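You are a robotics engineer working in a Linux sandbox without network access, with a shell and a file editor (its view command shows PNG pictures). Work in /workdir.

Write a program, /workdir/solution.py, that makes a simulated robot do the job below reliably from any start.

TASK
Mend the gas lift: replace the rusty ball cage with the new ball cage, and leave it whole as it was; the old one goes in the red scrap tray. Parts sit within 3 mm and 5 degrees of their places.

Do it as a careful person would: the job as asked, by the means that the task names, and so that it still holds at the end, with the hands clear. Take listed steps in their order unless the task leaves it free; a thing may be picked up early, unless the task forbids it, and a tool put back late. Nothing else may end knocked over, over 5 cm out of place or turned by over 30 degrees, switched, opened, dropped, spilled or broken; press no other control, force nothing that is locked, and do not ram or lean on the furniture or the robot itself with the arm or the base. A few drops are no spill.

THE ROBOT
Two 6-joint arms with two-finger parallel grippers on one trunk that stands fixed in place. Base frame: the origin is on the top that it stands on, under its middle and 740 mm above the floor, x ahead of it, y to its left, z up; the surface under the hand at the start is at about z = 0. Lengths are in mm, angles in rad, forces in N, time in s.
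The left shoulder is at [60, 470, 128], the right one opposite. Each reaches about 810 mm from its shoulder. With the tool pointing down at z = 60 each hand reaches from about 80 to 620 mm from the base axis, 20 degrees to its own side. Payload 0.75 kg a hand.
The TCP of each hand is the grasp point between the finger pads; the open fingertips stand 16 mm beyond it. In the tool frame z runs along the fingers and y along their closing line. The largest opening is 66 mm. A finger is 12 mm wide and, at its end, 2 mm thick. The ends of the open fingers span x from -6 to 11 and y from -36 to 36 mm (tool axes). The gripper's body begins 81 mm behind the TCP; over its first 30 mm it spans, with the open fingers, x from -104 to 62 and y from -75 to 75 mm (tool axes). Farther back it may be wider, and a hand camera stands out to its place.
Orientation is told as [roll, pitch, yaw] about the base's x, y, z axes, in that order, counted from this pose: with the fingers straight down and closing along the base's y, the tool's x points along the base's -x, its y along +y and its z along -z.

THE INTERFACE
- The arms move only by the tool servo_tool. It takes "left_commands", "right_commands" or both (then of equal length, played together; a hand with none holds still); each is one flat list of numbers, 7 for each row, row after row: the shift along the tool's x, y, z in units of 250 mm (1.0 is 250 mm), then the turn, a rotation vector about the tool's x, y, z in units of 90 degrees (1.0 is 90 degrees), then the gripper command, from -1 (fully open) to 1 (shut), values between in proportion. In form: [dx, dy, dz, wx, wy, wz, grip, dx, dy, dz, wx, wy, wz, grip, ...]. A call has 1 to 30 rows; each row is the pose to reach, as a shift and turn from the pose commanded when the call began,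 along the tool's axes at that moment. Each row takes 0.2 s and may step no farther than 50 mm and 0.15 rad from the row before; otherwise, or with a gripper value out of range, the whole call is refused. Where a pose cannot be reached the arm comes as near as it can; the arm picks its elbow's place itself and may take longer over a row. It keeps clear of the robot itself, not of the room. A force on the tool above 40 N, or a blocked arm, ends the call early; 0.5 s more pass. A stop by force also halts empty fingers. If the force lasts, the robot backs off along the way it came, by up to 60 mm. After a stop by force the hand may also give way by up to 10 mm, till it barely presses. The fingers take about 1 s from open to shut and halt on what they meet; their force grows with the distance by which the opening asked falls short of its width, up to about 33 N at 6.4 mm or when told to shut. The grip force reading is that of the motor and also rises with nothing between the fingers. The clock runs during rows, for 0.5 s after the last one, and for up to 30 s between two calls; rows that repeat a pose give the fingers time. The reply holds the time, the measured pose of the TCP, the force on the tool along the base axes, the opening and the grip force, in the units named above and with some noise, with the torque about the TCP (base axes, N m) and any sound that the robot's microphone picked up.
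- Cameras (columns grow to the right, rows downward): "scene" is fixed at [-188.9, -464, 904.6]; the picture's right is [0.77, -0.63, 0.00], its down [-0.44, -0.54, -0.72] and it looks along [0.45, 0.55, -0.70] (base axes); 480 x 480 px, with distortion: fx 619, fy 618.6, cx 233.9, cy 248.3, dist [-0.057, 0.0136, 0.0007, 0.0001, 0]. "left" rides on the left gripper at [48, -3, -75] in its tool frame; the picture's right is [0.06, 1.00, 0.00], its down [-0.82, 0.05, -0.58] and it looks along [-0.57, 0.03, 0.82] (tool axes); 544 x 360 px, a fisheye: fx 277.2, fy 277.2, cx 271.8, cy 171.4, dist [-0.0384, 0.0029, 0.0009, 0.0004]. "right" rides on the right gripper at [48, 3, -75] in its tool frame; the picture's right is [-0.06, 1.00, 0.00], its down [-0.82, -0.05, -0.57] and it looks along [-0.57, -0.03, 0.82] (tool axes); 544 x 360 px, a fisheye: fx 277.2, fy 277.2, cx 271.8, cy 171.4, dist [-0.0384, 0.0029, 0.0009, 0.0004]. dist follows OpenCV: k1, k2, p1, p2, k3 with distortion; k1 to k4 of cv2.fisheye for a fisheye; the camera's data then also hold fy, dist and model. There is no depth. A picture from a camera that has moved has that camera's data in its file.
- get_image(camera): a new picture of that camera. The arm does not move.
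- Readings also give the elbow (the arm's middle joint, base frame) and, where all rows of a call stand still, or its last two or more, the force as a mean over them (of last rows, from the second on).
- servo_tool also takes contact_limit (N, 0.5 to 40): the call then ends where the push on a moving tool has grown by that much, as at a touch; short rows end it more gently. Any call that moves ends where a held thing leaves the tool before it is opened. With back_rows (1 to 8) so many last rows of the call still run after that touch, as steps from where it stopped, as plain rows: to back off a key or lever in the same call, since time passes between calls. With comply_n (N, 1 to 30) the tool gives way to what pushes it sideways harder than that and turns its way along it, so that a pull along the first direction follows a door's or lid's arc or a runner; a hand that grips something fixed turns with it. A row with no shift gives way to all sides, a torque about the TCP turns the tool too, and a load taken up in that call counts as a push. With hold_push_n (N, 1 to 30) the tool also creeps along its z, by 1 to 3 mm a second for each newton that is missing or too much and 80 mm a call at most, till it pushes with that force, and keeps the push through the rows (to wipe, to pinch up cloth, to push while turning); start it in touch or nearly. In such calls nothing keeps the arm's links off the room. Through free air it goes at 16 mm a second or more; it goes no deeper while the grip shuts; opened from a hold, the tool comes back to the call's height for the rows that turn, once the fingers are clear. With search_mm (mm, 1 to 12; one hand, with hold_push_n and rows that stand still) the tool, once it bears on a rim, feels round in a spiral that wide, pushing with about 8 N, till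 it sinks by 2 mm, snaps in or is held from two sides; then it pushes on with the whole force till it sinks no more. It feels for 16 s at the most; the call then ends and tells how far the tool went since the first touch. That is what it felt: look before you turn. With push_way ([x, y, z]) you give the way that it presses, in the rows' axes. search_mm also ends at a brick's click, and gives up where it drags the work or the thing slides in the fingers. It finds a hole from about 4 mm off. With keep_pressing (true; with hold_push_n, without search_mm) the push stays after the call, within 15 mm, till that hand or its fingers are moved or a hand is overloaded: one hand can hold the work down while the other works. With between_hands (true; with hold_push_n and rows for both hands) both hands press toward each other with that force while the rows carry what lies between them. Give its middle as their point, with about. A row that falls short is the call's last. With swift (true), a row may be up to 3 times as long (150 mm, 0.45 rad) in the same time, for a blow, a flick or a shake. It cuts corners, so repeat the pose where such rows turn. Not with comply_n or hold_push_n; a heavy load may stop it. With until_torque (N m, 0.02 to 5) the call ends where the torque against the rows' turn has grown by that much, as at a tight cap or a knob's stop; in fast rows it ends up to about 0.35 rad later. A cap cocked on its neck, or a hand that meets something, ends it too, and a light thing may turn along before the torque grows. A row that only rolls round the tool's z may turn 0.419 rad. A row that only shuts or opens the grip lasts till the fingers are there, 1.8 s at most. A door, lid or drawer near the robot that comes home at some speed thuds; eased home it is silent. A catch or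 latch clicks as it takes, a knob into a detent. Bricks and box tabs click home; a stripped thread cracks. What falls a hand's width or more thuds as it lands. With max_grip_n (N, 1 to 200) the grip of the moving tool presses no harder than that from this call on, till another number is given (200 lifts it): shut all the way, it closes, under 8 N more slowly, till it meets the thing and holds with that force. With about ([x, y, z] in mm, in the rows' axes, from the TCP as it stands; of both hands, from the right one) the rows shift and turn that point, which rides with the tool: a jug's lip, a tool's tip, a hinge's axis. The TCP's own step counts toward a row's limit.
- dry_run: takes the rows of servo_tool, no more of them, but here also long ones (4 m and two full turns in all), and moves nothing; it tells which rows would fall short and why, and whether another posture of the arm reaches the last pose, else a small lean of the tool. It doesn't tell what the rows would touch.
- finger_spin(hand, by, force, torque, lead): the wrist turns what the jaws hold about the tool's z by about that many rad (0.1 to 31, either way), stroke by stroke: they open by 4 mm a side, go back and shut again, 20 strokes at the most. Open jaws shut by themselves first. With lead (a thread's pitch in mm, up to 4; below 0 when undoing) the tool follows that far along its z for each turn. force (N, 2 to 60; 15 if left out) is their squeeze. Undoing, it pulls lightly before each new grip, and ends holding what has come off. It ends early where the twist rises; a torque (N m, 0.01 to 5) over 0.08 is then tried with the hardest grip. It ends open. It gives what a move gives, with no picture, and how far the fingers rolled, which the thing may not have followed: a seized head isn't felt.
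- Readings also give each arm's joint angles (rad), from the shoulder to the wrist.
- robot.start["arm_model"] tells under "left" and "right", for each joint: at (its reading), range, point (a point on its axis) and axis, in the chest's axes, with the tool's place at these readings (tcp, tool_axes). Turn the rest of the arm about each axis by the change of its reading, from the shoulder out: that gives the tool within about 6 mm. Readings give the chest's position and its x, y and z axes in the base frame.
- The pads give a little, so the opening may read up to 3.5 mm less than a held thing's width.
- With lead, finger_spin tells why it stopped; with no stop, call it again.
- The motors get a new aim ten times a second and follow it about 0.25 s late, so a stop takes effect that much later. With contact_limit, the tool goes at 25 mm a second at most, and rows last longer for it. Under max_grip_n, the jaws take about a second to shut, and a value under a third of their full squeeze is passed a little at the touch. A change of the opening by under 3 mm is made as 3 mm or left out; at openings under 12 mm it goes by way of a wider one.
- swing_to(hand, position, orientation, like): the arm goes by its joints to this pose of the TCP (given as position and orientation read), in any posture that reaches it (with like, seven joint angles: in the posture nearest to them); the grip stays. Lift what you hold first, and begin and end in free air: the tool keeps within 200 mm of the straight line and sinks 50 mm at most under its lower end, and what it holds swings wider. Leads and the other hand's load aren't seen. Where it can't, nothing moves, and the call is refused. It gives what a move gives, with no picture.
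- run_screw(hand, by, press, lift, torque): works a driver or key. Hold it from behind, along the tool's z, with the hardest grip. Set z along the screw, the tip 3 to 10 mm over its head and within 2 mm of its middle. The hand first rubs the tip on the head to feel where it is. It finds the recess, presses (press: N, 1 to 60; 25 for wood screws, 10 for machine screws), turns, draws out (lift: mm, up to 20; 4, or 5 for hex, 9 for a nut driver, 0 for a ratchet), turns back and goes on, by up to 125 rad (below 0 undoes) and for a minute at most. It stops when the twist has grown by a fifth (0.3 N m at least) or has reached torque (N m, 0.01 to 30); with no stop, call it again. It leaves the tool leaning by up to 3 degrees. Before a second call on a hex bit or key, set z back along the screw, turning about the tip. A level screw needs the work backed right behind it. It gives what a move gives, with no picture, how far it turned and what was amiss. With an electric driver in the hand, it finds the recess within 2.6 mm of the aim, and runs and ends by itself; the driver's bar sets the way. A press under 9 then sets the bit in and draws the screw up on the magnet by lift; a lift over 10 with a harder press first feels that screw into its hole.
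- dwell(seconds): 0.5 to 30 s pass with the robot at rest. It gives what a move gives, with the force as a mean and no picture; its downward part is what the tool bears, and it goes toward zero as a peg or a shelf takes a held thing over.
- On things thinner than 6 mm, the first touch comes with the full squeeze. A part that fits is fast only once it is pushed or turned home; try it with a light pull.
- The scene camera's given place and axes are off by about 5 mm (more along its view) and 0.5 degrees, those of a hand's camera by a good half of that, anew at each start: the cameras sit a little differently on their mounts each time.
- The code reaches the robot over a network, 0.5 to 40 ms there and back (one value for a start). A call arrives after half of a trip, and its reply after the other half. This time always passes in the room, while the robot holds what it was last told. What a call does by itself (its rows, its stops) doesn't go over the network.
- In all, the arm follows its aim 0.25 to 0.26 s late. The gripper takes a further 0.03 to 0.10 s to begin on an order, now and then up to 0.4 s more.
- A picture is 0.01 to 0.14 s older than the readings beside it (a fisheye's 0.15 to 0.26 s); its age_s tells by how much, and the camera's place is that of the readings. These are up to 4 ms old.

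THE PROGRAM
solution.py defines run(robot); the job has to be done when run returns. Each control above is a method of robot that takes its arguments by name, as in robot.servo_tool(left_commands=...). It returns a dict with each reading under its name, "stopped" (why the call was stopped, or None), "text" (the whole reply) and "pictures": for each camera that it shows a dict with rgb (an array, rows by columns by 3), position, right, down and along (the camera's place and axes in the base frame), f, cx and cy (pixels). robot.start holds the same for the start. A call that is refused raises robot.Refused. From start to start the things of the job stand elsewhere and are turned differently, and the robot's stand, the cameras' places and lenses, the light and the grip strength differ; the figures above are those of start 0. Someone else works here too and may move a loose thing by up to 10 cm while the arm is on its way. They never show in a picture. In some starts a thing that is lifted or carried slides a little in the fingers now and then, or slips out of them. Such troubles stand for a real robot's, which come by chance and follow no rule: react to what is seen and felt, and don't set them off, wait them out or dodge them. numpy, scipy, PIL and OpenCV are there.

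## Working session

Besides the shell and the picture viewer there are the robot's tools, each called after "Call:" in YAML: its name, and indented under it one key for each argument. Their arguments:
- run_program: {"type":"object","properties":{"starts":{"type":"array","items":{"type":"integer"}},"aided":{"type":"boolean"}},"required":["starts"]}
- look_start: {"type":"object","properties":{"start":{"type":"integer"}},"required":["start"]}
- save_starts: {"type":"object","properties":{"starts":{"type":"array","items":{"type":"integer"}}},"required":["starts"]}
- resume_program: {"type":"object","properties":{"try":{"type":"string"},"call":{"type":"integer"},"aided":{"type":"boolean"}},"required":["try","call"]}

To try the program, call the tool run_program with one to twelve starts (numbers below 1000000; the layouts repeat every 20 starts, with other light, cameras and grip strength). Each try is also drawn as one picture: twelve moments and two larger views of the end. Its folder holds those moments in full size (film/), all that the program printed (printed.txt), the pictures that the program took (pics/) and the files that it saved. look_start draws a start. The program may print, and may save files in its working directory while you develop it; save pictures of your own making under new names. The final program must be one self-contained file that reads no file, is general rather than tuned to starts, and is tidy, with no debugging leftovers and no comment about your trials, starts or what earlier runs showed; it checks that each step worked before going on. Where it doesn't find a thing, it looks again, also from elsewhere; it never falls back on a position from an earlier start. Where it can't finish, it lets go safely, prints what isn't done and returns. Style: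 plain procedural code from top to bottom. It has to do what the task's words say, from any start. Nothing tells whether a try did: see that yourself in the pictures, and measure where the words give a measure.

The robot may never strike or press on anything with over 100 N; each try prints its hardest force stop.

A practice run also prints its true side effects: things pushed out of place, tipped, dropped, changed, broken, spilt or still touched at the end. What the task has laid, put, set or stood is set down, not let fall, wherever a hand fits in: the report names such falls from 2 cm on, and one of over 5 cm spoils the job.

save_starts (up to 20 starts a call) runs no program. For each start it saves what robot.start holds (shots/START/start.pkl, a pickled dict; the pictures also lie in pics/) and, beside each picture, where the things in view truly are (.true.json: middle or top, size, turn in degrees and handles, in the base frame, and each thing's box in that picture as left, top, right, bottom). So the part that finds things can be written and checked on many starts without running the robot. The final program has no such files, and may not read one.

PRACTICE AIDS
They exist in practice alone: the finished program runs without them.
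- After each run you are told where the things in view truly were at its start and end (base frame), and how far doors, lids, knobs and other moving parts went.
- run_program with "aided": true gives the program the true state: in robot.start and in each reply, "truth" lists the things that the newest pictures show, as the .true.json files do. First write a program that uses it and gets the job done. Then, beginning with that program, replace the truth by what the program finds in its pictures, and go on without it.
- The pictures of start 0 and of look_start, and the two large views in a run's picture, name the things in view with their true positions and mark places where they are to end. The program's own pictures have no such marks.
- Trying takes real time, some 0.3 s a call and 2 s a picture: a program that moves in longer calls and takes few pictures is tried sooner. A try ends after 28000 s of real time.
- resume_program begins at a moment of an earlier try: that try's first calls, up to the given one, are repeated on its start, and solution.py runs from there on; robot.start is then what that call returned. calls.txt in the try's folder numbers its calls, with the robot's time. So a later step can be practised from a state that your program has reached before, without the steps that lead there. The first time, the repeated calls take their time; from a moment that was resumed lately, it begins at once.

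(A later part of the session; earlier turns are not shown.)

```bash
cd /workdir && cat src/c_find.py src/d_move.py
```

```text
# ---------------------------------------------------------------- finding things

def calibrate_camera(arm, pic):
    """Finds the camera's true mount from the edges of the open fingers."""
    pic.mask[:] = 0
    X, T = join([segment(*(edge + [0, arm.width / 2, 0]) * [1, side, 1], 20) for edge in FINGER_EDGES for side in (-1, 1)])

    def model(x, _):
        axes = turn(x[3:]) @ arm.lens
        return (X - x[:3]) @ axes, T @ axes, np.ones(len(X), bool)
    x, share, _ = fit_edges(pic, model, np.r_[arm.eye, 0, 0, 0], np.diag([3, 3, 3, .005, .005, .005]),
                            reaches=(16, 12, 8, 4, 2, 2))
    if share > .7:
        arm.eye, arm.lens = x[:3], turn(x[3:]) @ arm.lens
    return share > .7


def search(pic, part, around, reach):
    """The likeliest places of a part's foot on the level of a given place, best first."""
    cell, score = max(part.radius / 14, np.linalg.norm(around + part.height * UP - pic.eye) / 330), 0.
    for radius, height in part.profile[-2 if part.hole == 0 else -1:] + [(part.hole, part.height)] * (part.hole > 0):
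        rgb, valid, X = top_view(pic, around + height * UP, reach + 2 * part.radius, cell)
        steps = np.arange(-int(radius / cell) - 3, int(radius / cell) + 4)
        distance, angle = np.hypot(steps, steps[:, None]) * cell, 2 * np.arctan2(steps[:, None], steps)
        ring = np.exp(-((distance - radius) / cell) ** 2)
        field = edge_field(rgb, valid)
        score = score + sum(cv2.filter2D(field[..., k], -1, ring * wave(angle) / ring.sum())
                            for k, wave in enumerate((np.cos, np.sin))) * (1 if radius > part.hole else .4)
    steps = np.arange(-int(part.radius / cell), int(part.radius / cell) + 1) * cell
    face = np.abs(np.hypot(steps, steps[:, None]) - .68 * part.radius) < .15 * part.radius
    colour = tint(cv2.filter2D(rgb, -1, face / face.sum()))
    score = score * np.exp(-(np.linalg.norm(colour - part.tint, axis=2) / .16) ** 2)
    peaks = np.argwhere((score == cv2.dilate(score, np.ones((15, 15)))) & (score > .12))
    return [at_height(X[i, j], around[2]) for i, j in sorted(peaks, key=lambda ij: -score[ij[0], ij[1]])[:4]]


def fit_part(pic, part, foot, axis, spread, blockers=(), reach=0):
    """A part's foot and axis from its edges, and the share of them that fit. The spread is (mm, mm high, rad)."""
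    across = circle(np.zeros(3), axis, 1, 4)[0][:2]

    def pose(x):
        tilted = unit(axis + x[3:] @ across)
        return x[:3] - part.hold * tilted, tilted

    def model(x, check):
        foot, axis = pose(x)
        solid, top = [(foot, axis, part.profile)], foot + part.height * axis
        lines = [outline(pic.eye, solid)] + [circle(end, axis, part.hole, 24) for end in (top, foot + part.profile[0][1] * axis) if part.hole]
        X, T = join(lines)
        shown = check and ~hidden(X, pic.eye, solid)
        if check and part.hole:
            ray = pic.eye - X[-24:]
            shown[-24:] = np.linalg.norm(X[-24:] + ray * ((top - X[-24:]) @ axis / (ray @ axis))[:, None] - top, axis=1) < part.hole
        return (X - pic.eye) @ pic.axes, T @ pic.axes, check and shown & ~hidden(X, pic.eye, blockers)
    mean, spread = np.r_[foot + part.hold * axis, 0, 0], np.diag(np.array(spread)[[0, 0, 1, 2, 2]])
    start = align(pic, model, mean, spread, mean, reach) if reach else mean
    x, share, _ = fit_edges(pic, model, mean, spread, start, (4, 3, 2, 2))
    return *pose(x), share


def align(pic, model, mean, spread, x, reach, groups=(slice(None),)):
    """A rough fit: each group of a model's points is shifted as a whole to where it matches best."""
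    field = edge_field(pic.rgb, pic.mask == 0)
    X, T, shown = model(x, True)
    px, normal = image_lines(pic, X, T)
    shown, shift, used = shown & in_view(pic, px), np.zeros_like(px), np.zeros(len(px), bool)
    for group in groups:
        points = np.arange(len(px))[group][shown[group]]
        if len(points) > 15:
            shift[points], used[points] = best_shift(field, px[points], normal[points], reach)[0], True
    J = np.column_stack([(project(pic, model(x + e, False)[0][used]) - px[used]).ravel() * 100 for e in spread.T / 100])
    pull = J.T @ shift[used].ravel() / 50 - np.linalg.solve(spread, x - mean)
    return x + spread @ np.linalg.solve(J.T @ J / 50 + np.eye(len(x)), pull)


def plate_edges(centre, yaw):
    corners = centre + PLATE @ turn(yaw * UP).T
    return join([segment(.92 * p + .08 * q, .08 * p + .92 * q, 20) for p, q in zip(corners, np.roll(corners, -1, 0))])


def lift_solids(site, centre):
    """The solids of the lift as it stands now, leaving out those that the column covers."""
    covered = site.parts['column'] in site.stack
    return [(centre, UP, profile) for profile in ([ROD] if covered else CORE)] + [
        (centre + part.seat * UP, UP, part.profile) for part in site.stack if not covered or part.top > 230]


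def is_upright(arm):
    return arm.R[2, 2] < -.97


def pin_height(arm, site, mean, variance):
    """Narrows the joints' offsets to those with which the fingertips were at the cap's top when they touched it."""
    p, R, J, _ = forward(arm, site.touch + mean[:6])
    slope = np.r_[J[2] + np.cross(J[3:].T, R @ TIP)[:, 2], 0, 0, 0]
    gain = variance @ slope / (slope @ variance @ slope + .1 ** 2)
    return mean + gain * (site.parts['cap'].top - (p + R @ TIP)[2]), variance - np.outer(gain, slope @ variance)


def fit_lift(arm, pic, site, reaches):
    """Fits the joints' offsets and the lift's place and yaw to the lift's edges."""
    def model(x, check):
        p, R = forward(arm, arm.q + x[:6])[:2]
        eye, axes, centre = p + R @ arm.eye, R @ arm.lens, np.r_[x[6:8], 0]
        solids = lift_solids(site, centre)
        X, T = join([plate_edges(centre, x[8]), outline(eye, solids)])
        load = [(p + R @ arm.held.foot, R @ arm.held.axis, arm.held.profile)] if arm.held else []
        return (X - eye) @ axes, T @ axes, check and ~hidden(X, eye, solids + [(centre, UP, CLAMP)] + load)
    mean = np.r_[site.offset, site.centre[:2], site.yaw]
    variance = site.spread @ site.spread.T + np.diag(np.r_[DRIFT, 0, 0, 0] ** 2)
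    if site.touch is not None and is_upright(arm):
        mean, variance = pin_height(arm, site, mean, variance)
    x, spread = mean, np.linalg.cholesky(variance)
    for reach in reaches:
        x = align(pic, model, mean, spread, x, reach, (slice(80), slice(80, None)))
    return fit_edges(pic, model, mean, spread, x)


def adopt(arm, pic, site, x, spread):
    """Takes over a fit of the lift. The offsets change with the posture, so only those of the upright hand are kept."""
    set_offset(arm, x[:6])
    site.centre = np.r_[x[6:8], 0]
    if is_upright(arm):
        site.offset, site.yaw, site.spread = x[:6], x[8], spread
    pic.eye, pic.axes = arm.p + arm.R @ arm.eye, arm.R @ arm.lens


def plate_yaw(pic, centre):
    field, scores = edge_field(pic.rgb, pic.mask == 0), {}
    for yaw in np.radians(np.arange(0, 180, 6)):
        X, T = plate_edges(centre, yaw)
        scores[yaw] = best_shift(field, *image_lines(pic, (X - pic.eye) @ pic.axes, T @ pic.axes), 30)[1]
    return max(scores, key=scores.get)


# ---------------------------------------------------------------- moving about

def obstacles(site):
    """Rows of x, y, radius and top for the upright things that the arm must keep clear of."""
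    rows = list(TRUNK)
    if site.centre is not None:
        rows += [[*site.centre[:2], 48, 62], [*site.centre[:2], 14, ROD_TOP]]
        rows += [[*site.centre[:2], part.radius, part.top] for part in site.stack]
    rows += [[*part.place[:2], part.radius, part.place[2] + part.height]
             for part in site.parts.values() if part.place is not None]
    return np.array(rows, float)


def wall_gap(site, X):
    """How far points are in front of the walls and the leaflet."""
    X = X - site.centre
    leaflet = np.hypot(((X - LEAFLET) @ LEAFLET_FACING).clip(0), (LEAFLET[1] - X[..., 1]).clip(0))
    return np.min([BACK_WALL - X[..., 0], X[..., 1] - SIDE_WALL, leaflet], axis=0)


def hold_height(part):
    """How far above its foot the held part is gripped."""
    return (part.point - part.foot) @ part.axis


def clearance(arm, site, q, with_fingers, spare=np.full(3, np.inf)):
    """The least gap between the room and the forearm and hand, with or without the fingers and their load.

    What stands at the spare place does not count."""
    p, R, _, joints = forward(arm, q + arm.offset)
    fingers = [[0, side * max(y - (FULL_OPENING - arm.width) / 2, 0), z, r] for side in (-1, 1) for y, z, r in FINGER_BALLS]
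    hand = [BODY_BALLS, fingers, CAMERA_BALLS] if with_fingers else [BODY_BALLS]
    if with_fingers and arm.held:
        part = arm.held
        hand.append([[*(part.foot + part.axis * z), part.radius] for z in np.arange(.8 * part.radius, part.height + 15, 20)])
    hand = np.concatenate(hand)
    links = np.r_[np.linspace(joints[2], joints[4], 12), np.linspace(joints[4], p - 110 * R[:, 2], 3)]
    X = np.r_[p + hand[:, :3] @ R.T, links]
    radii = np.r_[hand[:, 3], ELBOW_RADIUS, np.full(len(links) - 1, LINK_RADIUS)]
    things = obstacles(site)
    things = things[np.linalg.norm(things[:, :2] - spare[:2], axis=1) > 1]
    beside = np.linalg.norm(X[:, None, :2] - things[:, :2], axis=2) - things[:, 2]
    gaps = np.hypot(beside.clip(0), (X[:, 2:] - things[:, 3]).clip(0)).min(1)
    if site.centre is not None:
        gaps = np.minimum(gaps, wall_gap(site, X))
    return (gaps - radii).min()


def straight(arm, q, p, R, stride=30.):
    """Motor angles along the straight line from q to a pose, or None. Poses with the wrist stretched out are skipped."""
    p0, R0 = forward(arm, q + arm.offset)[:2]
    swing = turn_of(R0.T @ R)
    count, path = 1 + int(max(np.linalg.norm(p - p0) / stride, np.linalg.norm(swing) / .09)), []
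    for k in range(1, count + 1):
        step = inverse(arm, p0 + (p - p0) * k / count, R0 @ turn(swing * k / count), q)
        if k < count and (abs(q[4]) < .45 if step is None else abs(step[4]) < .15):
            continue
        if step is None or abs(step[3]) > 2.3:
            return None
        q = step
        path.append(q)
    return path


def reaching(arm, p, R):
    """Motor angles for a pose in the arm's usual posture, or None."""
    return inverse(arm, p, R, np.r_[np.radians(bearing(arm, p)), .3, 1.2, 0, 1.5, 0])


def ladder(arm, p, R, skew, outward):
    """Corners that lead from a pose to the height for crossing: straight up, and on inward where that is out of reach.

    Close to the shoulder they lead outward, or the elbow would swing back too far."""
    cruise, inward = CRUISE + (hold_height(arm.held) if arm.held else 0), -level(bearing(arm, p) + skew)
    if np.linalg.norm((p - arm.points[0])[:2]) < outward - 20 and p[2] < cruise - 60:
        return [(around_shoulder(arm, outward, bearing(arm, p) + skew, cruise), R)]
    upward = [at_height(p, z) for z in np.arange(cruise, p[2], -30.)]
    slanted = [at_height(p + inward * distance, cruise) for distance in range(20, 300, 20)]
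    corners = []
    for choices in (upward, slanted):
        if p[2] < cruise and not any(corner[2] == cruise for corner in corners):
            corners += islice((c for c in choices if reaching(arm, c + 8 * UP, R) is not None), 1)
    return [(corner, R) for corner in corners]


def route(arm, site, p, R):
    """Motor angles along a clear way to a pose, or None: direct if it is short, else up, across and down."""
    best = min(5, clearance(arm, site, arm.q, False) - 1), None
    ways = [None] * int(np.linalg.norm((p - arm.p)[:2]) < 160)
    for way in ways + [(skew, outward) for outward in (260, 330, 400) for skew in (0, 20, -20, 40, -40)]:
        corners = ladder(arm, arm.p, arm.R, *way) + ladder(arm, p, R, *way)[::-1] if way else []
        path, gap = [arm.q], np.inf
        for corner in corners + [(p, R)]:
            sideways = np.linalg.norm((corner[0] - forward(arm, path[-1] + arm.offset)[0])[:2]) > 6
            leg = straight(arm, path[-1], *corner)
            if leg is None:
                break
            path, gap = path + leg, min(gap, *(clearance(arm, site, q, sideways) for q in leg))
        else:
            if gap > 15:
                return path[1:]
            if gap > best[0]:
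                best = gap, path[1:]
    return best[1]


def check_moved(arm, done):
    part = arm.held
    if part and arm.width < part.width - 6:
        arm.held, part.place = None, at_height(place_of(arm, part.foot), 0)
        raise Slipped('it slipped out of the fingers')
    if not done:
        raise Missed('the arm was stopped on its way')


def travel(arm, site, point, target, R):
    """Brings a point of the tool to the target, clear of everything. Tells whether there was a way."""
    path = route(arm, site, target - R @ point, R)
    if path:
        check_moved(arm, follow(arm, path))
    return bool(path)


def must_travel(arm, site, point, target, R):
    if not travel(arm, site, point, target, R):
        raise Trouble(f'there is no clear way to {np.round(target)}')


def slide(arm, point, target, R=None, stride=12.):
    """Brings a point of the tool straight to the target, where the way is known to be clear."""
    R = arm.R if R is None else R
    path = straight(arm, arm.q, target - R @ point, R, stride)
    if path is None:
        raise Trouble(f'{np.round(target)} is out of reach')
    check_moved(arm, follow(arm, path))


def rise(arm, height):
    slide(arm, TIP, place_of(arm, TIP) + height * UP)


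def descend(arm, point, target, press=6., step=2.2):
    """Lowers a point of the tool to the target in short steps, steering it sideways on the way.

    Tells whether it came to bear on something, or snapped in, first. Friction shows in the force, so what counts is
    the force's rise together with the way that the tool owes its commands."""
    free, owed, arm.snapped = [max(arm.force[2], FRICTION)], 0., False
    while True:
        miss, before = target - place_of(arm, point), arm.p[2]
        if miss[2] > -.5:
            return False
        left = max(-miss[2] - min(owed, 1.5), .6)
        down = left / max(round(left / step), 1)
        check_moved(arm, nudge(arm, point, at_height(.7 * miss, -down)))
        sunk = before - arm.p[2]
        owed, push = max(owed + down - sunk, 0), arm.force[2] - max(free[-5:])
        if arm.snapped or sunk < .6 * down and push + owed / 2 > press:
            return True
        if sunk > .6 * down and push < 2:
            free, owed = free + [arm.force[2]], min(owed, 1)


def ease(arm):
    """Takes the push off the tool without lifting it."""
    arm.way = np.zeros(6)
    drive(arm, [np.where(np.isin(range(6), FINE_JOINTS), centred(arm, arm.q), arm.motor)])


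def choose_axes(arm, site, target, dips, headroom=120, swivels=range(-100, 101, 20)):
    """The plainest orientation in which the fingertips reach a place with room to spare, or None."""
    best = -np.inf, None
    for dip in dips:
        for swivel in swivels:
            R = tool_axes(bearing(arm, target) + swivel, dip)
            postures = [reaching(arm, target + z * UP - R @ TIP, R) for z in (0, -12, headroom / 2, headroom)]
            if all(q is not None for q in postures):
                gap = min(clearance(arm, site, q, False) for q in postures)
                overlap = max(-clearance(arm, site, postures[0], True, target), 0)
                merit = min(gap, 30) - 4 * overlap - abs(swivel) / 8 - 2 * abs(dip - dips[0])
                if gap > 8 and overlap < 12 and merit > best[0]:
                    best = merit, R
    return best[1]
```

```bash
cd /workdir && cat src/e_job.py; cat src/dev.py
```

```text
# ---------------------------------------------------------------- looking about

def make_part(name):
    seat, top, width, profile, hole, hold, colour = PARTS[name]
    column = name == 'column'
    return SimpleNamespace(name=name, seat=seat, top=top, width=width, profile=profile, hole=hole, hold=hold,
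                           tint=np.array(colour), radius=profile[0][0], height=profile[-1][1], ring=top - seat < 12,
                           dip=60 if column else 90, point=TIP - [0, 0, 5 * column], place=None)


def lookouts(arm, site, near=None):
    """Pictures from one place after another: first over a given place and round it, then over the whole table."""
    poses = [(around_shoulder(arm, distance, azimuth, 280), dip) for distance, azimuth, dip in LOOKOUTS]
    if near is not None:
        out, side = level(bearing(arm, near)), level(bearing(arm, near) + 90)
        high = at_height(near, max(near[2] + 70, 170))
        poses = [(near - 10 * out + 70 * UP, 90), (high, 105)] + [(high - 70 * out + b * side, 105) for b in (70, -70)] + poses
    for place, dip in poses:
        R = tool_axes(bearing(arm, place), dip)
        q = reaching(arm, place - R @ TIP, R)
        if q is not None and clearance(arm, site, q, True) > 10 and travel(arm, site, TIP, place, R):
            yield look(arm)


def gaze(pic):
    """The middle and the reach of what a picture shows of the table in front of the fingers."""
    ray = unit(pic.axes @ [0, -.25, 1])
    distance = -pic.eye[2] / ray[2]
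    return pic.eye + distance * ray, .75 * distance


def find_lift(arm, site):
    """Calibrates the camera, notes the table's colour, and finds the lift by its cap and plate."""
    for distance, azimuth in ((240, 15), (280, 25), (220, 0)):
        must_travel(arm, site, TIP, around_shoulder(arm, distance, azimuth, 240), tool_axes(azimuth))
        pic = look(arm)
        if calibrate_camera(arm, pic):
            break
    else:
        raise Trouble("the hand's camera does not show the fingers clearly")
    site.table = np.median(tint(pic.rgb[20:120, 170:370]), axis=(0, 1)), .07
    cap = site.parts['cap']
    for distance, azimuth, dip in LOOKOUTS:
        if dip == 90 and travel(arm, site, TIP, around_shoulder(arm, distance, azimuth, 300), tool_axes(azimuth)):
            pic = look(arm)
            for foot in search(pic, cap, at_height(arm.p + 60 * level(azimuth), cap.seat), 160):
                site.centre = at_height(foot, 0)
                site.yaw, site.spread = plate_yaw(pic, site.centre), np.diag(np.r_[MISREADING, 20, 20, .06])
                x, share, spread = fit_lift(arm, pic, site, (36, 8))
                if share > .6:
                    return adopt(arm, pic, site, x, spread)
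            site.centre = None
    raise Trouble('the gas lift was not found')


def look_at_lift(arm, site):
    """A picture of the lift, from which the arm's true pose is corrected."""
    pic = look(arm)
    for reaches in ((), (10,), (24, 8)):
        x, share, spread = fit_lift(arm, pic, site, reaches)
        if share > .5:
            adopt(arm, pic, site, x, spread)
            return pic
    raise Missed('the lift does not look as it should')


def has_colour(rgb, colour):
    """A colour is a tint and how far from it a pixel may be."""
    return np.linalg.norm(tint(rgb) - colour[0], axis=-1) < colour[1]


def share_of(colour, pic, spot, radius):
    """How much of what shows of a round patch has this colour; all of it if nothing shows."""
    rgb, valid, X = top_view(pic, spot, radius, radius / 16)
    inside = valid & (np.linalg.norm(X - spot, axis=2) < radius)
    return np.mean(has_colour(rgb[inside], colour)) if inside.sum() > 50 else 1.


def shades(pic, site, part, rgb):
    """How bright these colours are against the table in the picture, and which are more like the part's than the table's."""
    table = pic.rgb[has_colour(pic.rgb, site.table) & (pic.mask == 0)]
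    alike = has_colour(rgb, (part.tint, np.linalg.norm(tint(rgb) - site.table[0], axis=-1)))
    return rgb.sum(-1) / np.median(table.sum(1)), alike


def spot_under(part, foot, axis):
    """The middle of a standing part's lower end, or the place on the table under the middle of a lying one."""
    middle = foot + part.height / 2 * axis
    return middle - part.height / 2 * UP if axis[2] else at_height(middle, 0)


def resembles(pic, site, part, foot, axis):
    """Whether the thing at this place lies on the bench, is no other known part, and has this part's colour."""
    spot, top = spot_under(part, foot, axis), foot + part.height * axis
    face = circle(foot if axis[2] < 0 else top, axis, .7 * part.radius)
    face = colours_along(pic, face if axis[2] or part.ring else segment(foot, top, 48))
    darkest, palest = SHADES.get('upturned cap' if axis[2] < 0 else part.name, (0, np.inf))
    others = [other.place for other in site.parts.values()
              if other is not part and other.ring == part.ring and other.place is not None]
    return (np.linalg.norm(np.median(tint(face), axis=0) - part.tint) < .08
            and darkest < np.percentile(shades(pic, site, part, face)[0], 75) < palest
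            and share_of(site.table, pic, spot, 70) > .15 and wall_gap(site, at_height(spot, 0)) > part.radius
            and all(np.linalg.norm((spot - place)[:2]) > 15 for place in others)
            and np.linalg.norm((spot - site.centre)[:2]) > CLAMP[0][0])


def has_pale_rim(pic, site, part, end, axis):
    """Whether this end of the lying column has the pale rim that marks its foot."""
    rim = [end + part.radius * turn(angle * axis) @ UP for angle in (-.6, 0, .6)]
    shade, alike = shades(pic, site, part, np.array([colours_along(pic, segment(p - 12 * axis, p + 12 * axis, 48)) for p in rim]))
    return (alike & (shade > .85)).any(1).all()


def guesses_lying(pic, site, part, around, reach):
    """Feet and axes that a part lying on its side might have, from the patches of its colour and size."""
    rgb, valid, X = top_view(pic, at_height(around, part.radius), reach + part.height, 1.)
    shade, alike = shades(pic, site, part, rgb)
    alike = (alike & valid & (shade < SHADES.get(part.name, (0, np.inf))[1])).astype(np.uint8)
    for operation, size in ((cv2.MORPH_CLOSE, .25), (cv2.MORPH_OPEN, .7)):
        brush = cv2.getStructuringElement(cv2.MORPH_ELLIPSE, [int(size * min(part.width, part.height)) | 1] * 2)
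        alike = cv2.morphologyEx(alike, operation, brush)
    for blob in patches(alike):
        (column, row), size, angle = cv2.minAreaRect(blob)
        if .65 < max(size) / max(part.width, part.height) < 1.75 and min(size) > 2:
            for yaw in range(0, 360, 180 if part.name == 'column' else 15):
                axis = level(angle + 90 * (size[1] > size[0]) + yaw)
                yield X[0, 0] + [column, row, 0] - part.height / 2 * axis, axis


def identify(pic, site, part, around, reach):
    """The foot and axis of a part that the picture shows within reach of a place, or None twice."""
    levels = [0] + [PEG_SEAT] * (part.name == 'new cage') if part.ring else [0, -4, 4, -8, 8]
    standing = [(foot, UP) for z in levels for foot in search(pic, part, at_height(around, z), reach)]
    upturned = [(foot + part.height * UP, -UP) for foot, _ in standing if part.name == 'cap']
    best = -np.inf, None, None
    for guess, axis in [*standing, *upturned, *guesses_lying(pic, site, part, around, reach)]:
        spread = (6, 1.5, .02) if part.ring else (6, 6, .02) if axis[2] else (8, 4, .08)
        foot, tilted, share = fit_part(pic, part, guess, axis, spread, reach=0 if axis[2] else 10)
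        merit = share + .1 * abs(axis[2]) - np.linalg.norm(foot - around) / 1500
        if share > (.5 if axis[2] or part.ring else .7) and merit > best[0] and resembles(pic, site, part, foot, axis):
            best = merit, at_height(foot, guess[2]) if part.ring else foot, axis if axis[2] else level(azimuth_of(tilted))
    return best[1:]


def spot_tray(arm, pic):
    """The spot that lies deepest inside what a picture shows of the red tray, and that depth."""
    middle, reach = gaze(pic)
    rgb, valid, X = top_view(pic, at_height(middle, 14), reach, 2)
    red = (has_colour(rgb, TRAY_RED) & valid).astype(np.uint8)
    red[red > 0] = ~hidden(X[red > 0], pic.eye, [(place_of(arm, arm.held.foot), arm.R @ arm.held.axis, arm.held.profile)])
    for blob in patches(red):
        cv2.fillConvexPoly(red, cv2.convexHull(blob), 1)
    depth = 2 * cv2.distanceTransform(np.pad(red, 1), cv2.DIST_L2, 5)[1:-1, 1:-1]
    return at_height(np.median(X[depth > depth.max() - 5], axis=0), TRAY_FLOOR), depth.max()


# ---------------------------------------------------------------- handling the parts

def open_for(arm, part):
    set_grip(arm, part.width + 13)


def topple(arm, part, foot, axis):
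    """Pushes a ring or cap that stands on its edge onto its foot, with the shut fingertips."""
    start = at_height(foot + (part.height + 20) * axis, max(1.3 * part.radius, part.height + 8))
    set_grip(arm, 0)
    slide(arm, TIP, at_height(start, place_of(arm, TIP)[2]))
    slide(arm, TIP, start)
    slide(arm, TIP, start - (22 + part.height) * axis, stride=4)
    rise(arm, 30)
    open_for(arm, part)


def turn_over(arm, site, part, R):
    """Takes the upturned cap to a free place and rolls it upright there, a quarter turn at a time. Gives that place."""
    grasp(arm, part, part.place, UP, R)
    middle, spot = part.foot + part.height / 2 * part.axis, around_shoulder(arm, 340, 15, 0)
    rise(arm, 35)
    must_travel(arm, site, middle, spot + 40 * UP, tool_axes(15))
    for quarter in range(3):
        if quarter:
            slide(arm, middle, place_of(arm, middle), tool_axes(15, 130))
            set_grip(arm, 0)
            arm.held = part
            slide(arm, middle, spot + 50 * UP)
            slide(arm, middle, spot + 45 * UP, tool_axes(15, 40))
        descend(arm, middle, spot)
        release(arm)
    rise(arm, 50)
    return spot


def make_room(arm, site, part):
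    """Moves taller parts away that stand over or close beside a part, and opens the fingers for that part."""
    for name, distance in IN_THE_WAY.items():
        other = site.parts[name]
        if other.height > part.height and part.place is not None and other.place is not None:
            if np.linalg.norm(part.place - other.place) < distance:
                carry(arm, site, other, park)
    open_for(arm, part)


def find_part(arm, site, part):
    """Finds a loose part, rights it unless it is the column, and leaves the fingers above it.

    Gives its foot and axis, and the tool's axes."""
    expected = part.place
    make_room(arm, site, part)
    for pic in lookouts(arm, site, None if expected is None else expected + part.height * UP):
        foot, axis = identify(pic, site, part, *gaze(pic))
        for _ in range(6):
            if foot is None:
                break
            seen = part.place = spot_under(part, foot, axis)
            make_room(arm, site, part)
            dips = (part.dip if axis[2] else 90) + np.array([0, 15, -15, -30])
            R = choose_axes(arm, site, seen + part.hold * UP, dips, 70)
            if R is None or not travel(arm, site, part.point, seen + (part.height + 30) * UP, R):
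                break
            foot, axis = identify(look(arm), site, part, seen, 45)
            if foot is not None and np.linalg.norm(spot_under(part, foot, axis) - seen) < 10:
                part.place = spot_under(part, foot, axis)
                if axis[2] > 0 or part.name == 'column':
                    return foot, axis, R
                if axis[2]:
                    foot, axis = turn_over(arm, site, part, R), UP
                else:
                    topple(arm, part, foot, axis)
        part.place = expected
    raise Trouble(f'the {part.name} was not found within reach')


def touch_top(arm, part, top, press=6.):
    """Lowers the nearly shut fingertips onto a part's top, either side of its hole. Gives their height and the posture."""
    set_grip(arm, 14)
    descend(arm, TIP, top - 9 * UP, press)
    height, posture = place_of(arm, TIP)[2], arm.q
    ease(arm)
    open_for(arm, part)
    return height, posture


def feel_top(arm, site, part, press=6.):
    """Feels the height of the lift's top, and how far that is above this part's place. The first touch fixes the heights."""
    above = at_height(site.centre, max(ROD_TOP, part.top) + 14)
    R = tool_axes(bearing(arm, above))
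    open_for(arm, part)
    must_travel(arm, site, TIP, above, R)
    look_at_lift(arm, site)
    if part.top < ROD_TOP - 5:
        slide(arm, TIP, at_height(site.centre, part.top + 13), R)
    height, posture = touch_top(arm, part, at_height(site.centre, part.top), press)
    if site.touch is None:
        if abs(height - part.top) > 7:
            raise Missed('its top is not felt where it is seen')
        site.touch = posture
        return height, 0.
    return height, height - part.top


def grasp(arm, part, foot, axis, R, flat=False, leeway=np.inf):
    """Lowers the open fingers round a part and shuts them; round a flat one, till they touch what it lies on.

    The leeway is how far they may sink below the hold without catching the next part."""
    hold = part.hold * UP if axis[2] else part.height / 2 * axis
    if place_of(arm, part.point)[2] > (foot + hold)[2] + 18:
        slide(arm, part.point, foot + hold + 12 * UP, R)
    if part.name == 'column':
        foot = fit_part(look(arm), part, foot, axis, (4, 3, .005), reach=16)[0]
    target = foot - 14 * UP if flat else foot + hold
    for attempt in range(4):
        if attempt:
            rise(arm, 7)
        if descend(arm, part.point, target):
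            ease(arm)
            foot = at_height(foot, place_of(arm, TIP)[2] - .3) if flat else foot
        if place_of(arm, part.point)[2] > target[2] - leeway:
            break
    set_grip(arm, 0)
    foot = at_height(place_of(arm, part.point) - hold, foot[2])
    part.foot, part.axis, width = arm.R.T @ (foot - arm.p), arm.R.T @ axis, arm.width
    if not -4.5 < width - part.width < 1 or place_of(arm, part.point)[2] < target[2] - leeway:
        open_for(arm, part)
        rise(arm, part.height - part.hold + 20)
        raise Missed(f'the fingers did not shut squarely on it ({width:.1f} mm)')
    arm.held, part.place = part, None


def measure_load(arm, pic):
    """Measures how the held part sits in the fingers: it may have tilted, and a tall one may have slid down."""
    part = arm.held
    foot, axis = place_of(arm, part.foot), arm.R @ part.axis
    best = fit_part(pic, part, foot, axis, (1.5, .8, .03), reach=6)
    if best[2] < (.5 if part.ring else .8):
        for slid in np.arange(0, max(part.height - hold_height(part), 1), 6):
            fit = foot - slid * axis, axis
            for reach in (24, 8):
                fit = fit_part(pic, part, *fit[:2], (4, 4, .15), reach=reach)
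            best = fit if fit[2] > best[2] + .08 else best
    if best[2] > .5:
        part.foot, part.axis = arm.R.T @ (best[0] - arm.p), arm.R.T @ best[1]
< truncated lines 304-348 >
...axis)
    on_peg = foot[2] == PEG_SEAT
    if on_peg:
        slide(arm, TIP, foot + (part.height + 13) * UP, R)
        foot = at_height(foot, touch_top(arm, part, foot + part.height * UP)[0] - part.height)
    grasp(arm, part, foot, axis, R, part.ring and not on_peg)
    rise(arm, 35)


def pick_up_fallen(arm, site, part, foot, axis):
    """Takes the column by its middle from where it lies, so that it stands upright once the hand is nearly level."""
    half, part.place = part.height / 2, None
    middle = foot + half * axis
    for axis in (axis, -axis):
        swivel = np.clip((azimuth_of(axis) - bearing(arm, middle) + 180) % 360 - 180, -165, 165)
        R = choose_axes(arm, site, middle, [105, 90, 120], 70, [swivel])
        travel(arm, site, part.point, middle + 120 * UP, tool_axes(bearing(arm, middle)))
        if R is not None and travel(arm, site, part.point, middle + 70 * UP, R):
            pic = look(arm)
            foot = fit_part(pic, part, middle - half * axis, axis, (8, 3, .005), reach=30)[0]
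            if not has_pale_rim(pic, site, part, foot + part.height * axis, axis):
                break
    else:
        raise Trouble('the fallen column lies where the hand cannot take it')
    grasp(arm, part, foot, axis, R)
    rise(arm, 60)
    above = around_shoulder(arm, 400, 15, 250)
    must_travel(arm, site, part.point, above, tool_axes(bearing(arm, above)))
    measure_load(arm, look(arm))


def set_down(arm, site, spot, R, colour):
    """Lowers the held part onto a place and lets go, if the place is bare and has this colour. Tells whether it did."""
    part = arm.held
    if R is None or not travel(arm, site, part.foot, spot + 110 * UP, R):
        return False
    pic = look(arm)
    measure_load(arm, pic)
    if part.dip == 90 and share_of(colour, pic, spot - 5 * level(bearing(arm, spot)), 22) < .9:
        return False
    slide(arm, part.foot, spot + 14 * UP, upright(arm, R) if part.name == 'column' else R, 30)
    if not descend(arm, part.foot, spot - 16 * UP) or place_of(arm, part.foot)[2] > spot[2] + 12:
        rise(arm, 40)
        return False
    part.place = at_height(place_of(arm, part.foot), spot[2])
    release(arm)
    rise(arm, part.height - hold_height(part) + 25)
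    return True


def park(arm, site):
    """Sets the held part down on a free place of the table; the tall column beyond the others, with more room."""
    part = arm.held
    distances, first, room = ((420, 480), 10, 85) if part.name == 'column' else ((250, 315, 190), 0, 36)
    dip = np.degrees(np.arctan2(-part.axis[2], -part.axis[0]))
    for distance in distances:
        for azimuth in [*range(first, 66, 2), *range(first - 2, -16, -2)]:
            spot, things = around_shoulder(arm, distance, azimuth, 0), obstacles(site)
            if (np.linalg.norm(things[:, :2] - spot[:2], axis=1) > things[:, 2] + part.radius + room).all():
                if set_down(arm, site, spot, choose_axes(arm, site, spot + hold_height(part) * UP, [dip]), site.table):
                    return
    raise Trouble(f'there is no free place for the {part.name}')


def scrap(arm, site):
    """Sets the held part down in the scrap tray and looks whether it lies there."""
    part, spot, deepest = arm.held, None, 22
    for pic in lookouts(arm, site):
        seen, depth = spot_tray(arm, pic)
        if depth > deepest:
            spot, deepest = seen, depth
        if depth > 34:
            break
    R = None if spot is None else choose_axes(arm, site, spot, [90, 75, 60])
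    if R is not None and travel(arm, site, part.foot, spot + R @ [35, 0, -170], R):
        seen, depth = spot_tray(arm, look(arm))
        spot = seen if depth > 34 else spot
    if not set_down(arm, site, spot, R, TRAY_RED):
        raise Missed('the scrap tray is not found within reach')
    rise(arm, 40)
    if share_of(TRAY_RED, look(arm), part.place, 26) < .25:
        raise Missed('it lies beside the tray')


def pass_narrow(arm, site, R, top, bottom, height):
    """Feels the held part's way down the lift's axis, trying again a little aside where it meets an edge."""
    part = arm.held
    point = part.foot + height * part.axis
    for attempt in range(6):
        axis = site.centre + height * UP + level(137 * attempt) * np.sqrt(attempt) * (.9 if part.ring else 1.3)
        if attempt or part.name == 'column':
            slide(arm, point, axis + top * UP, R)
        if not descend(arm, point, axis + bottom * UP, 7) or place_of(arm, part.foot)[2] < part.seat + 6.5:
            return True
    return False


def lower_onto_lift(arm, site, R):
    """Lowers the held part to its seat, presses it home if it is a push fit, and lets go. One that jams is lifted again."""
    part = arm.held
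    narrows = COLUMN_NARROWS if part.name == 'column' else [(ROD_TOP + 9, part.seat - 7, 0)]
    if not all(pass_narrow(arm, site, R, *narrow) for narrow in narrows):
        return slide(arm, part.foot, at_height(site.centre, ROD_TOP + 22), R)
    if part.name in PUSH_FITS and not arm.snapped:
        descend(arm, part.foot, at_height(site.centre, part.seat - 3), 22)
    release(arm)


def put_on(arm, site):
    """Puts the held part on the lift and feels whether it sits at its height."""
    part, azimuth = arm.held, bearing(arm, site.centre)
    R, above = tool_axes(azimuth, part.dip), at_height(site.centre, ROD_TOP + 22)
    column = part.name == 'column'
    if sits_well(part):
        must_travel(arm, site, part.foot, above - 110 * column * (level(azimuth) + level(azimuth + 90)), R)
        measure_load(arm, look_at_lift(arm, site))
    if column and sits_well(part):
        slide(arm, part.foot, above + 30 * UP, upright(arm, R))
        measure_load(arm, look(arm))
    try:
        if sits_well(part):
            lower_onto_lift(arm, site, upright(arm, R) if column else R)
    except Slipped:
        open_for(arm, part)
    if arm.held:
        park(arm, site)
        raise Missed('it sits askew in the fingers or jams, and needs a new hold')
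    loose = part.name in PUSH_FITS and not arm.snapped
    site.stack.append(part)
    slide(arm, TIP, at_height(place_of(arm, TIP), max(ROD_TOP, part.top) + 14))
    excess = feel_top(arm, site, part, 44 if loose else 6)[1]
    slide(arm, TIP, at_height(site.centre, max(ROD_TOP, part.top) + 14))
    part.place = None if excess > -2 else site.centre
    if abs(excess) > 1.5:
        raise Missed(f"the lift's top is {excess:.1f} mm off")


def carry(arm, site, part, deliver):
    """Takes a part from the lift or the table and delivers it, beginning anew where a step fails."""
    for _ in range(10):
        try:
            if arm.held is None:
                (take_off if part in site.stack else pick_up)(arm, site, part)
            return deliver(arm, site)
        except Missed as missed:
            print(f'{part.name}: {missed}; trying again')
    raise Trouble(f'the {part.name} could not be moved')


def withdraw(arm, site):
    """Sets down whatever is still held and takes the hand back to where it began."""
    try:
        if arm.held:
            park(arm, site)
        travel(arm, site, np.zeros(3), *arm.home)
    except (Trouble, Missed, arm.robot.Refused) as trouble:
        print('The hand could not be withdrawn:', trouble)


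# ---------------------------------------------------------------- the job

def run(robot):
    arm = make_arm(robot, 'right')
    parts = {name: make_part(name) for name in PARTS}
    site = SimpleNamespace(parts=parts, stack=[parts[name] for name in ['rusty cage'] + COVERING[::-1]],
                           centre=None, offset=arm.offset, touch=None)
    steps = [(name, park) for name in COVERING] + [('rusty cage', scrap)]
    steps += [(name, put_on) for name in ['new cage'] + COVERING[::-1]]
    try:
        find_lift(arm, site)
        while steps:
            name, deliver = steps[0]
            carry(arm, site, parts[name], deliver)
            del steps[0]
        print('Done: the new ball cage is in, the lift is whole, and the rusty cage lies in the scrap tray.')
    except (Trouble, Missed, robot.Refused) as trouble:
        print(f'Stopped: {trouble}.')
        print('Not done:', ', '.join(f"{deliver.__name__.replace('_', ' ')} the {name}" for name, deliver in steps))
    withdraw(arm, site)


# ---- dev only
import pickle, time, traceback, copy, functools
np.set_printoptions(precision=1, suppress=True, linewidth=200, floatmode='fixed')
D = SimpleNamespace(n=0, calls=0, arm=None, site=None, log=open('log.txt', 'w'), depth=0, t0=time.time())
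def LOG(*a):
    print(f"[{D.calls:4d} {D.arm.reply['clock'] if D.arm else 0:6.1f}]" + ' ' * D.depth, *a, file=D.log, flush=True)
class Counted:
    def __init__(self, robot): self.robot = robot; self.start = robot.start; self.Refused = robot.Refused
    def __getattr__(self, name):
        def call(**k):
            r = getattr(self.robot, name)(**k); D.calls += 1
            if r.get('stopped'): LOG('STOPPED', r['stopped'])
            extra = [l for l in r['text'].split('\n') if any(w in l for w in ('sound', 'hear', 'approached', 'click', 'thud'))]
            if extra: LOG('TEXT', extra)
            if 'truth' in r and name == 'get_image': D.truth = r['truth']
            return r
        return call
def state():
    a = {k: v for k, v in vars(D.arm).items() if k not in ('robot',)}
    a['reply'] = {k: v for k, v in a['reply'].items() if k not in ('pictures', 'truth')}
    return a, D.site
def wrap(name, before=None, after=None):
    f = globals()[name]
    @functools.wraps(f)
    def g(*a, **k):
        if before: before(*a, **k)
        r = f(*a, **k)
        if after: after(r, *a, **k)
        return r
    globals()[name] = g
def truth_of(words):
    return [(t['name'], t.get('centre'), t.get('tilt')) for t in getattr(D, 'truth', []) if any(w in t['name'] for w in words) and 'arm' not in t['name']]
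def after_look(pic, arm):
    D.n += 1; pickle.dump((pic.data, state(), getattr(D, 'truth', None)), open(f'p{D.n:03d}.pkl', 'wb')); LOG(f'look p{D.n:03d} tip', place_of(arm, TIP), 'w', arm.width, [(n[:5], c, t) for n, c, t in truth_of([arm.held.name.split()[0]])] if arm.held else '')
def before_carry(arm, site, part, deliver):
    D.site = site; pickle.dump((state(), D.n), open(f's_{D.calls}.pkl', 'wb')); LOG('=====', part.name, deliver.__name__, f'real {time.time() - D.t0:.0f}')
def set_site(arm, site): D.arm, D.site = arm, site
wrap('look', after=after_look)
wrap('find_lift', before=set_site)
wrap('carry', before=before_carry)
wrap('calibrate_camera', after=lambda r, arm, pic: LOG('calib', r, arm.eye))
wrap('fit_lift', after=lambda r, arm, *a, **k: LOG(f'fit_lift {r[1]:.2f} moves tip by', (lambda p, R, *_: p + R @ TIP)(*forward(arm, arm.q + r[0][:6])) - place_of(arm, TIP), 'off', np.degrees(r[0][:6]), r[0][6:8]))
wrap('fit_part', after=lambda r, pic, part, foot, *a, **k: (r[2] > .4 and a[0][2] or a[1][0] < 5) and LOG(f'fit_part {part.name} {r[2]:.2f}', r[0], 'd', r[0] - foot, 'tilt', np.degrees(r[1][:2])))
wrap('measure_load', after=lambda r, arm, pic: LOG('load', arm.held.name, arm.held.foot, np.degrees(arm.held.axis[:2])))
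wrap('nudge', after=lambda r, arm, point, shift: LOG('  nudge', shift, '->', place_of(arm, point), 'F', arm.force, 'w', arm.width))
wrap('descend', before=lambda arm, point, target, *a: LOG('descend', place_of(arm, point), 'to', target, a, 'F', arm.force), after=lambda r, arm, point, target, *a: LOG('descended', r, 'miss', place_of(arm, point) - target))
wrap('slide', after=lambda r, arm, point, target, *a, **k: LOG('slide', target, 'miss', place_of(arm, point) - target, 'F', arm.force))
wrap('travel', after=lambda r, arm, site, point, target, R: LOG('travel', r, target, 'miss', place_of(arm, point) - target, np.degrees(turn_of(arm.R @ R.T)), 'sag', arm.sag * 1000))
wrap('set_grip', after=lambda r, arm, w: LOG('grip', w, '->', arm.width, 'tip', place_of(arm, TIP), 'F', arm.force))
wrap('ease', after=lambda r, arm: LOG('ease tip', place_of(arm, TIP), 'F', arm.force))
wrap('share_of', after=lambda r, c, pic, spot, radius: radius < 60 and LOG(f'share_of {r:.2f}', spot))
wrap('spot_tray', after=lambda r, arm, pic: LOG('tray', r[0], f'{r[1]:.0f}'))
wrap('touch_top', after=lambda r, arm, part, top, *a: top[2] < 100 and LOG(f'FELT peg {r[0] - top[2]:.1f} at {r[0]:.1f} tip'))
wrap('feel_top', after=lambda r, arm, site, part, *a: LOG(f'FELT {part.name} {r[1]:.1f} at {r[0]:.1f} tip', place_of(arm, TIP), a))
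wrap('identify', after=lambda r, pic, site, part, *a: LOG('identify', part.name, *r))
wrap('has_pale_rim', after=lambda r, pic, site, part, end, axis: LOG('pale rim', r, np.round(100 * np.multiply(*shades(pic, site, part, colours_along(pic, segment(end + 25 * UP - 12 * axis, end + 25 * UP + 12 * axis, 48)))).max())))
wrap('turn_over', before=lambda *a: LOG('TOPPLE over'))
wrap('topple', before=lambda *a: LOG('TOPPLE'))
wrap('grasp', after=lambda r, arm, part, foot, *a: LOG(f'GRASPED {part.name} w {arm.width} tip-foot', place_of(arm, part.point) - foot))
FL = open('follow.txt', 'w')
def before_follow(arm, path): D.f = (arm.q.copy(), arm.sag.copy(), np.clip(np.diff([arm.q] + path, axis=0) / .0005, -1, 1)[-1], path[-1], len(path), arm.held.name if arm.held else '', getattr(arm, 'play', PLAY).copy())
wrap('follow', before=before_follow, after=lambda r, arm, path: (FL.write(repr((D.calls, r, D.f[4], D.f[5], [x.tolist() for x in (*D.f[:4], arm.q, D.f[6])])) + '\n'), FL.flush()))
DL = open('drive.txt', 'w')
wrap('drive', after=lambda r, arm, aims: (DL.write(repr((D.calls, len(aims), np.round(arm.motor, 5).tolist(), np.round(arm.q, 5).tolist(), np.round(centred(arm, arm.q) - arm.q, 5).tolist(), arm.force.tolist(), list(arm.reply['right_wrist_torque']), np.round(arm.p, 2).tolist(), arm.grip, arm.reply['clock'])) + '\n'), DL.flush()))
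_print = print
def print(*a, **k):
    _print(*a, **k)
    if 'file' not in k: LOG('PRINT', *a)
_run = run
def run(robot):
    robot = Counted(robot)
    if not RESUME and 'fresh' in globals(): return fresh(robot)
    if not RESUME: return _run(robot)
    (a, site), D.n = pickle.load(open(f'/workdir/runs/{RESUME[0]}/s_{RESUME[1]}.pkl', 'rb')); D.calls = RESUME[1]
    vars(site).setdefault('touch', None)
    arm = SimpleNamespace(**a); arm.robot = robot; set_site(arm, site)
    for name, part in site.parts.items():
        vars(part).update({k: v for k, v in vars(make_part(name)).items() if k != 'place'})
    covering = ['cap', 'clip', 'brass washer', 'column', 'fibre washer', 'race']
    steps = [(name, park) for name in covering] + [('rusty cage', scrap)] + [(name, put_on) for name in ['new cage'] + covering[::-1]]
    try:
        if 'experiment' in globals(): return experiment(arm, site)
        for name, deliver in steps[RESUME[2]:RESUME[3]]: carry(arm, site, site.parts[name], deliver)
        if RESUME[3] > 13: withdraw(arm, site)
    except Trouble as t: print('Stopped:', t)
    pickle.dump((state(), D.n), open(f's_{D.calls}.pkl', 'wb'))
```

```bash
cd /workdir && sed -n 296,355p src/e_job.py; cat lg.sh dev/sm.sh dev/drop2.py dev/drop.py; ls runs | tail -30
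```

```text
    if best[2] < (.5 if part.ring else .8):
        for slid in np.arange(0, max(part.height - hold_height(part), 1), 6):
            fit = foot - slid * axis, axis
            for reach in (24, 8):
                fit = fit_part(pic, part, *fit[:2], (4, 4, .15), reach=reach)
            best = fit if fit[2] > best[2] + .08 else best
    if best[2] > .5:
        part.foot, part.axis = arm.R.T @ (best[0] - arm.p), arm.R.T @ best[1]


def sits_well(part):
    """Whether the held part has neither tilted nor slid much in the fingers."""
    tilt = np.degrees(np.arccos(min(tool_axes(0, part.dip) @ part.axis @ UP, 1)))
    return tilt < 10 and abs(hold_height(part) - part.hold) < 12


def release(arm):
    part, arm.held = arm.held, None
    ease(arm)
    open_for(arm, part)


def upright(arm, R):
    """Tool axes near the given ones in which the held part stands upright."""
    return turn(np.cross(R @ arm.held.axis, UP)) @ R


def take_off(arm, site, part):
    """Takes the topmost part off the lift. One that is missing may have clung inside the column and dropped out of it."""
    height, excess = feel_top(arm, site, part)
    if excess < -2:
        site.stack.remove(part)
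        part.place = site.parts['column'].place if part.place is None else part.place
        slide(arm, TIP, at_height(site.centre, ROD_TOP + 14))
        raise Missed('it is not on the lift')
    foot = at_height(site.centre, height - part.top + part.seat)
    R = tool_axes(bearing(arm, foot), part.dip)
    if part.name == 'column':
        rise(arm, 30)
        slide(arm, part.point, at_height(foot, ROD_TOP + 20), R)
    flat = part.name == 'brass washer'
    grasp(arm, part, foot, UP, R, flat, 1.3 if part.height < 7 and not flat else np.inf)
    slide(arm, part.foot, at_height(place_of(arm, part.foot), ROD_TOP + 14), R)
    site.stack.remove(part)
    if not part.ring:
        measure_load(arm, look(arm))


def pick_up(arm, site, part):
    """Takes a part from the table or from its peg."""
    foot, axis, R = find_part(arm, site, part)
    if not axis[2]:
        return pick_up_fallen(arm, site, part, foot, axis)
    on_peg = foot[2] == PEG_SEAT
    if on_peg:
        slide(arm, TIP, foot + (part.height + 13) * UP, R)
        foot = at_height(foot, touch_top(arm, part, foot + part.height * UP)[0] - part.height)
    grasp(arm, part, foot, axis, R, part.ring and not on_peg)
    rise(arm, 35)

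#!/bin/bash
# lg.sh run from to : log between calls, compact
awk -v a=${2:-0} -v b=${3:-99999} '{c=substr($0,2,4)+0; if(c>=a&&c<=b) print}' /workdir/runs/$1/log.txt | sed 's/  */ /g; s/\[ /[/g; s/ sag .*//' | cut -c1-160
#!/bin/bash
# sm.sh run : one-line-per-step summary of each start's log
for d in /workdir/runs/$1_start*; do echo "## $(basename $d)"; grep -E "=====|FELT|GRASPED|PRINT|STOPPED|TEXT|TOPPLE" $d/log.txt | sed -E 's/^\[ *([0-9]+) +[0-9.]+\] /\1 /; s/ real [0-9]+//; s/ at [0-9.]+ tip.*//; s/GRASPED [a-z ]+ w ([0-9.]+) tip-foot \[ *([-0-9.]+) +([-0-9.]+) +([-0-9.]+)\]/G \1@\4/; s/FELT [a-z ]+ /F /; s/TEXT //; s/PRINT //; s/heard: //; s/; trying again//' | awk '/=====/{printf "\n%s", $0; next} {$1=""; printf " |%s", $0} END{print ""}' | sed 's/===== //' | cut -c1-${2:-260}; done
_getattr = Counted.__getattr__
D.plan = None
def servo_tool(self, **k):
    call, arm = _getattr(self, 'servo_tool'), D.arm
    if D.plan is None:
        D.rng = np.random.default_rng(int(self.start['pictures']['right']['rgb'].sum()))
        names = ['cap', 'clip', 'brass washer', 'column', 'fibre washer', 'race', 'rusty cage', 'new cage']
        D.plan = {(n, 'scrap' if n == 'rusty cage' else 'put_on' if n == 'new cage' else D.rng.choice(['park', 'put_on']))
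                  for n in D.rng.choice(names, 3, replace=False, p=np.array([4, 2, 1, 3, 1, 1, 1, 1]) / 14)}
        LOG('PRINT plan', [(str(a), str(b)) for a, b in D.plan])
    rows = np.array(k['right_commands']).reshape(-1, 7)
    if arm and arm.held and (arm.held.name, D.deliver) in D.plan and len(rows) > 8 and np.linalg.norm((arm.R @ rows[-1, :3])[:2]) > .4:
        D.plan.remove((arm.held.name, D.deliver))
        n = D.rng.integers(2, len(rows) - 3)
        rows[n:, 6] = -1
        call(right_commands=rows[:n + 3].ravel().tolist())
        r = call(right_commands=[0, 0, 0, 0, 0, 0, 1.] * 2)
        LOG('PRINT DROP at', np.round(r['right_position']))
        r['stopped'] = 'dropped'
        return r
    return call(**k)
Counted.servo_tool = servo_tool
wrap('carry', before=lambda arm, site, part, deliver: setattr(D, 'deliver', deliver.__name__))
def fresh(robot):
    arm = make_arm(robot, 'right')
    parts = {name: make_part(name) for name in PARTS}
    site = SimpleNamespace(parts=parts, stack=[parts[name] for name in ['rusty cage'] + COVERING[::-1]], centre=None, offset=arm.offset, touch=None)
    D.deliver = ''
    steps = [('cap', park), ('cap', put_on), ('cap', park), ('clip', park), ('brass washer', park), ('column', park), ('fibre washer', park), ('fibre washer', put_on), ('column', put_on)]
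    try:
        find_lift(arm, site)
        for name, deliver in steps:
            D.plan = {(name, deliver.__name__)} if name != 'fibre washer' else set()
            carry(arm, site, parts[name], deliver)
        print('Done')
    except (Trouble, Missed, robot.Refused) as trouble:
        print(f'Stopped: {trouble}.')
    withdraw(arm, site)
_getattr = Counted.__getattr__
D.plan = None
def servo_tool(self, **k):
    call, arm = _getattr(self, 'servo_tool'), D.arm
    if D.plan is None:
        D.rng = np.random.default_rng(int(self.start['pictures']['right']['rgb'].sum()))
        names = ['cap', 'clip', 'brass washer', 'column', 'fibre washer', 'race', 'rusty cage', 'new cage']
        D.plan = {(n, 'scrap' if n == 'rusty cage' else 'put_on' if n == 'new cage' else D.rng.choice(['park', 'put_on']))
                  for n in D.rng.choice(names, 3, replace=False, p=np.array([4, 2, 1, 3, 1, 1, 1, 1]) / 14)}
        LOG('PRINT plan', [(str(a), str(b)) for a, b in D.plan])
    rows = np.array(k['right_commands']).reshape(-1, 7)
    if arm and arm.held and (arm.held.name, D.deliver) in D.plan and len(rows) > 8 and np.linalg.norm((arm.R @ rows[-1, :3])[:2]) > .4:
        D.plan.remove((arm.held.name, D.deliver))
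        n = D.rng.integers(2, len(rows) - 3)
        rows[n:, 6] = -1
        call(right_commands=rows[:n + 3].ravel().tolist())
        r = call(right_commands=[0, 0, 0, 0, 0, 0, 1.] * 2)
        LOG('PRINT DROP at', np.round(r['right_position']))
        r['stopped'] = 'dropped'
        return r
    return call(**k)
Counted.servo_tool = servo_tool
wrap('carry', before=lambda arm, site, part, deliver: setattr(D, 'deliver', deliver.__name__))
035_start116
035_start117
035_start118
035_start119
035_start17
036_start115
037_start115
038_start115
039_start115
040_start115
041_start0
041_start1
041_start10
041_start11
041_start2
041_start3
041_start4
041_start5
041_start6
041_start7
041_start8
041_start9
042_start0
042_start12
042_start13
042_start14
042_start15
042_start16
042_start4
042_start7
```

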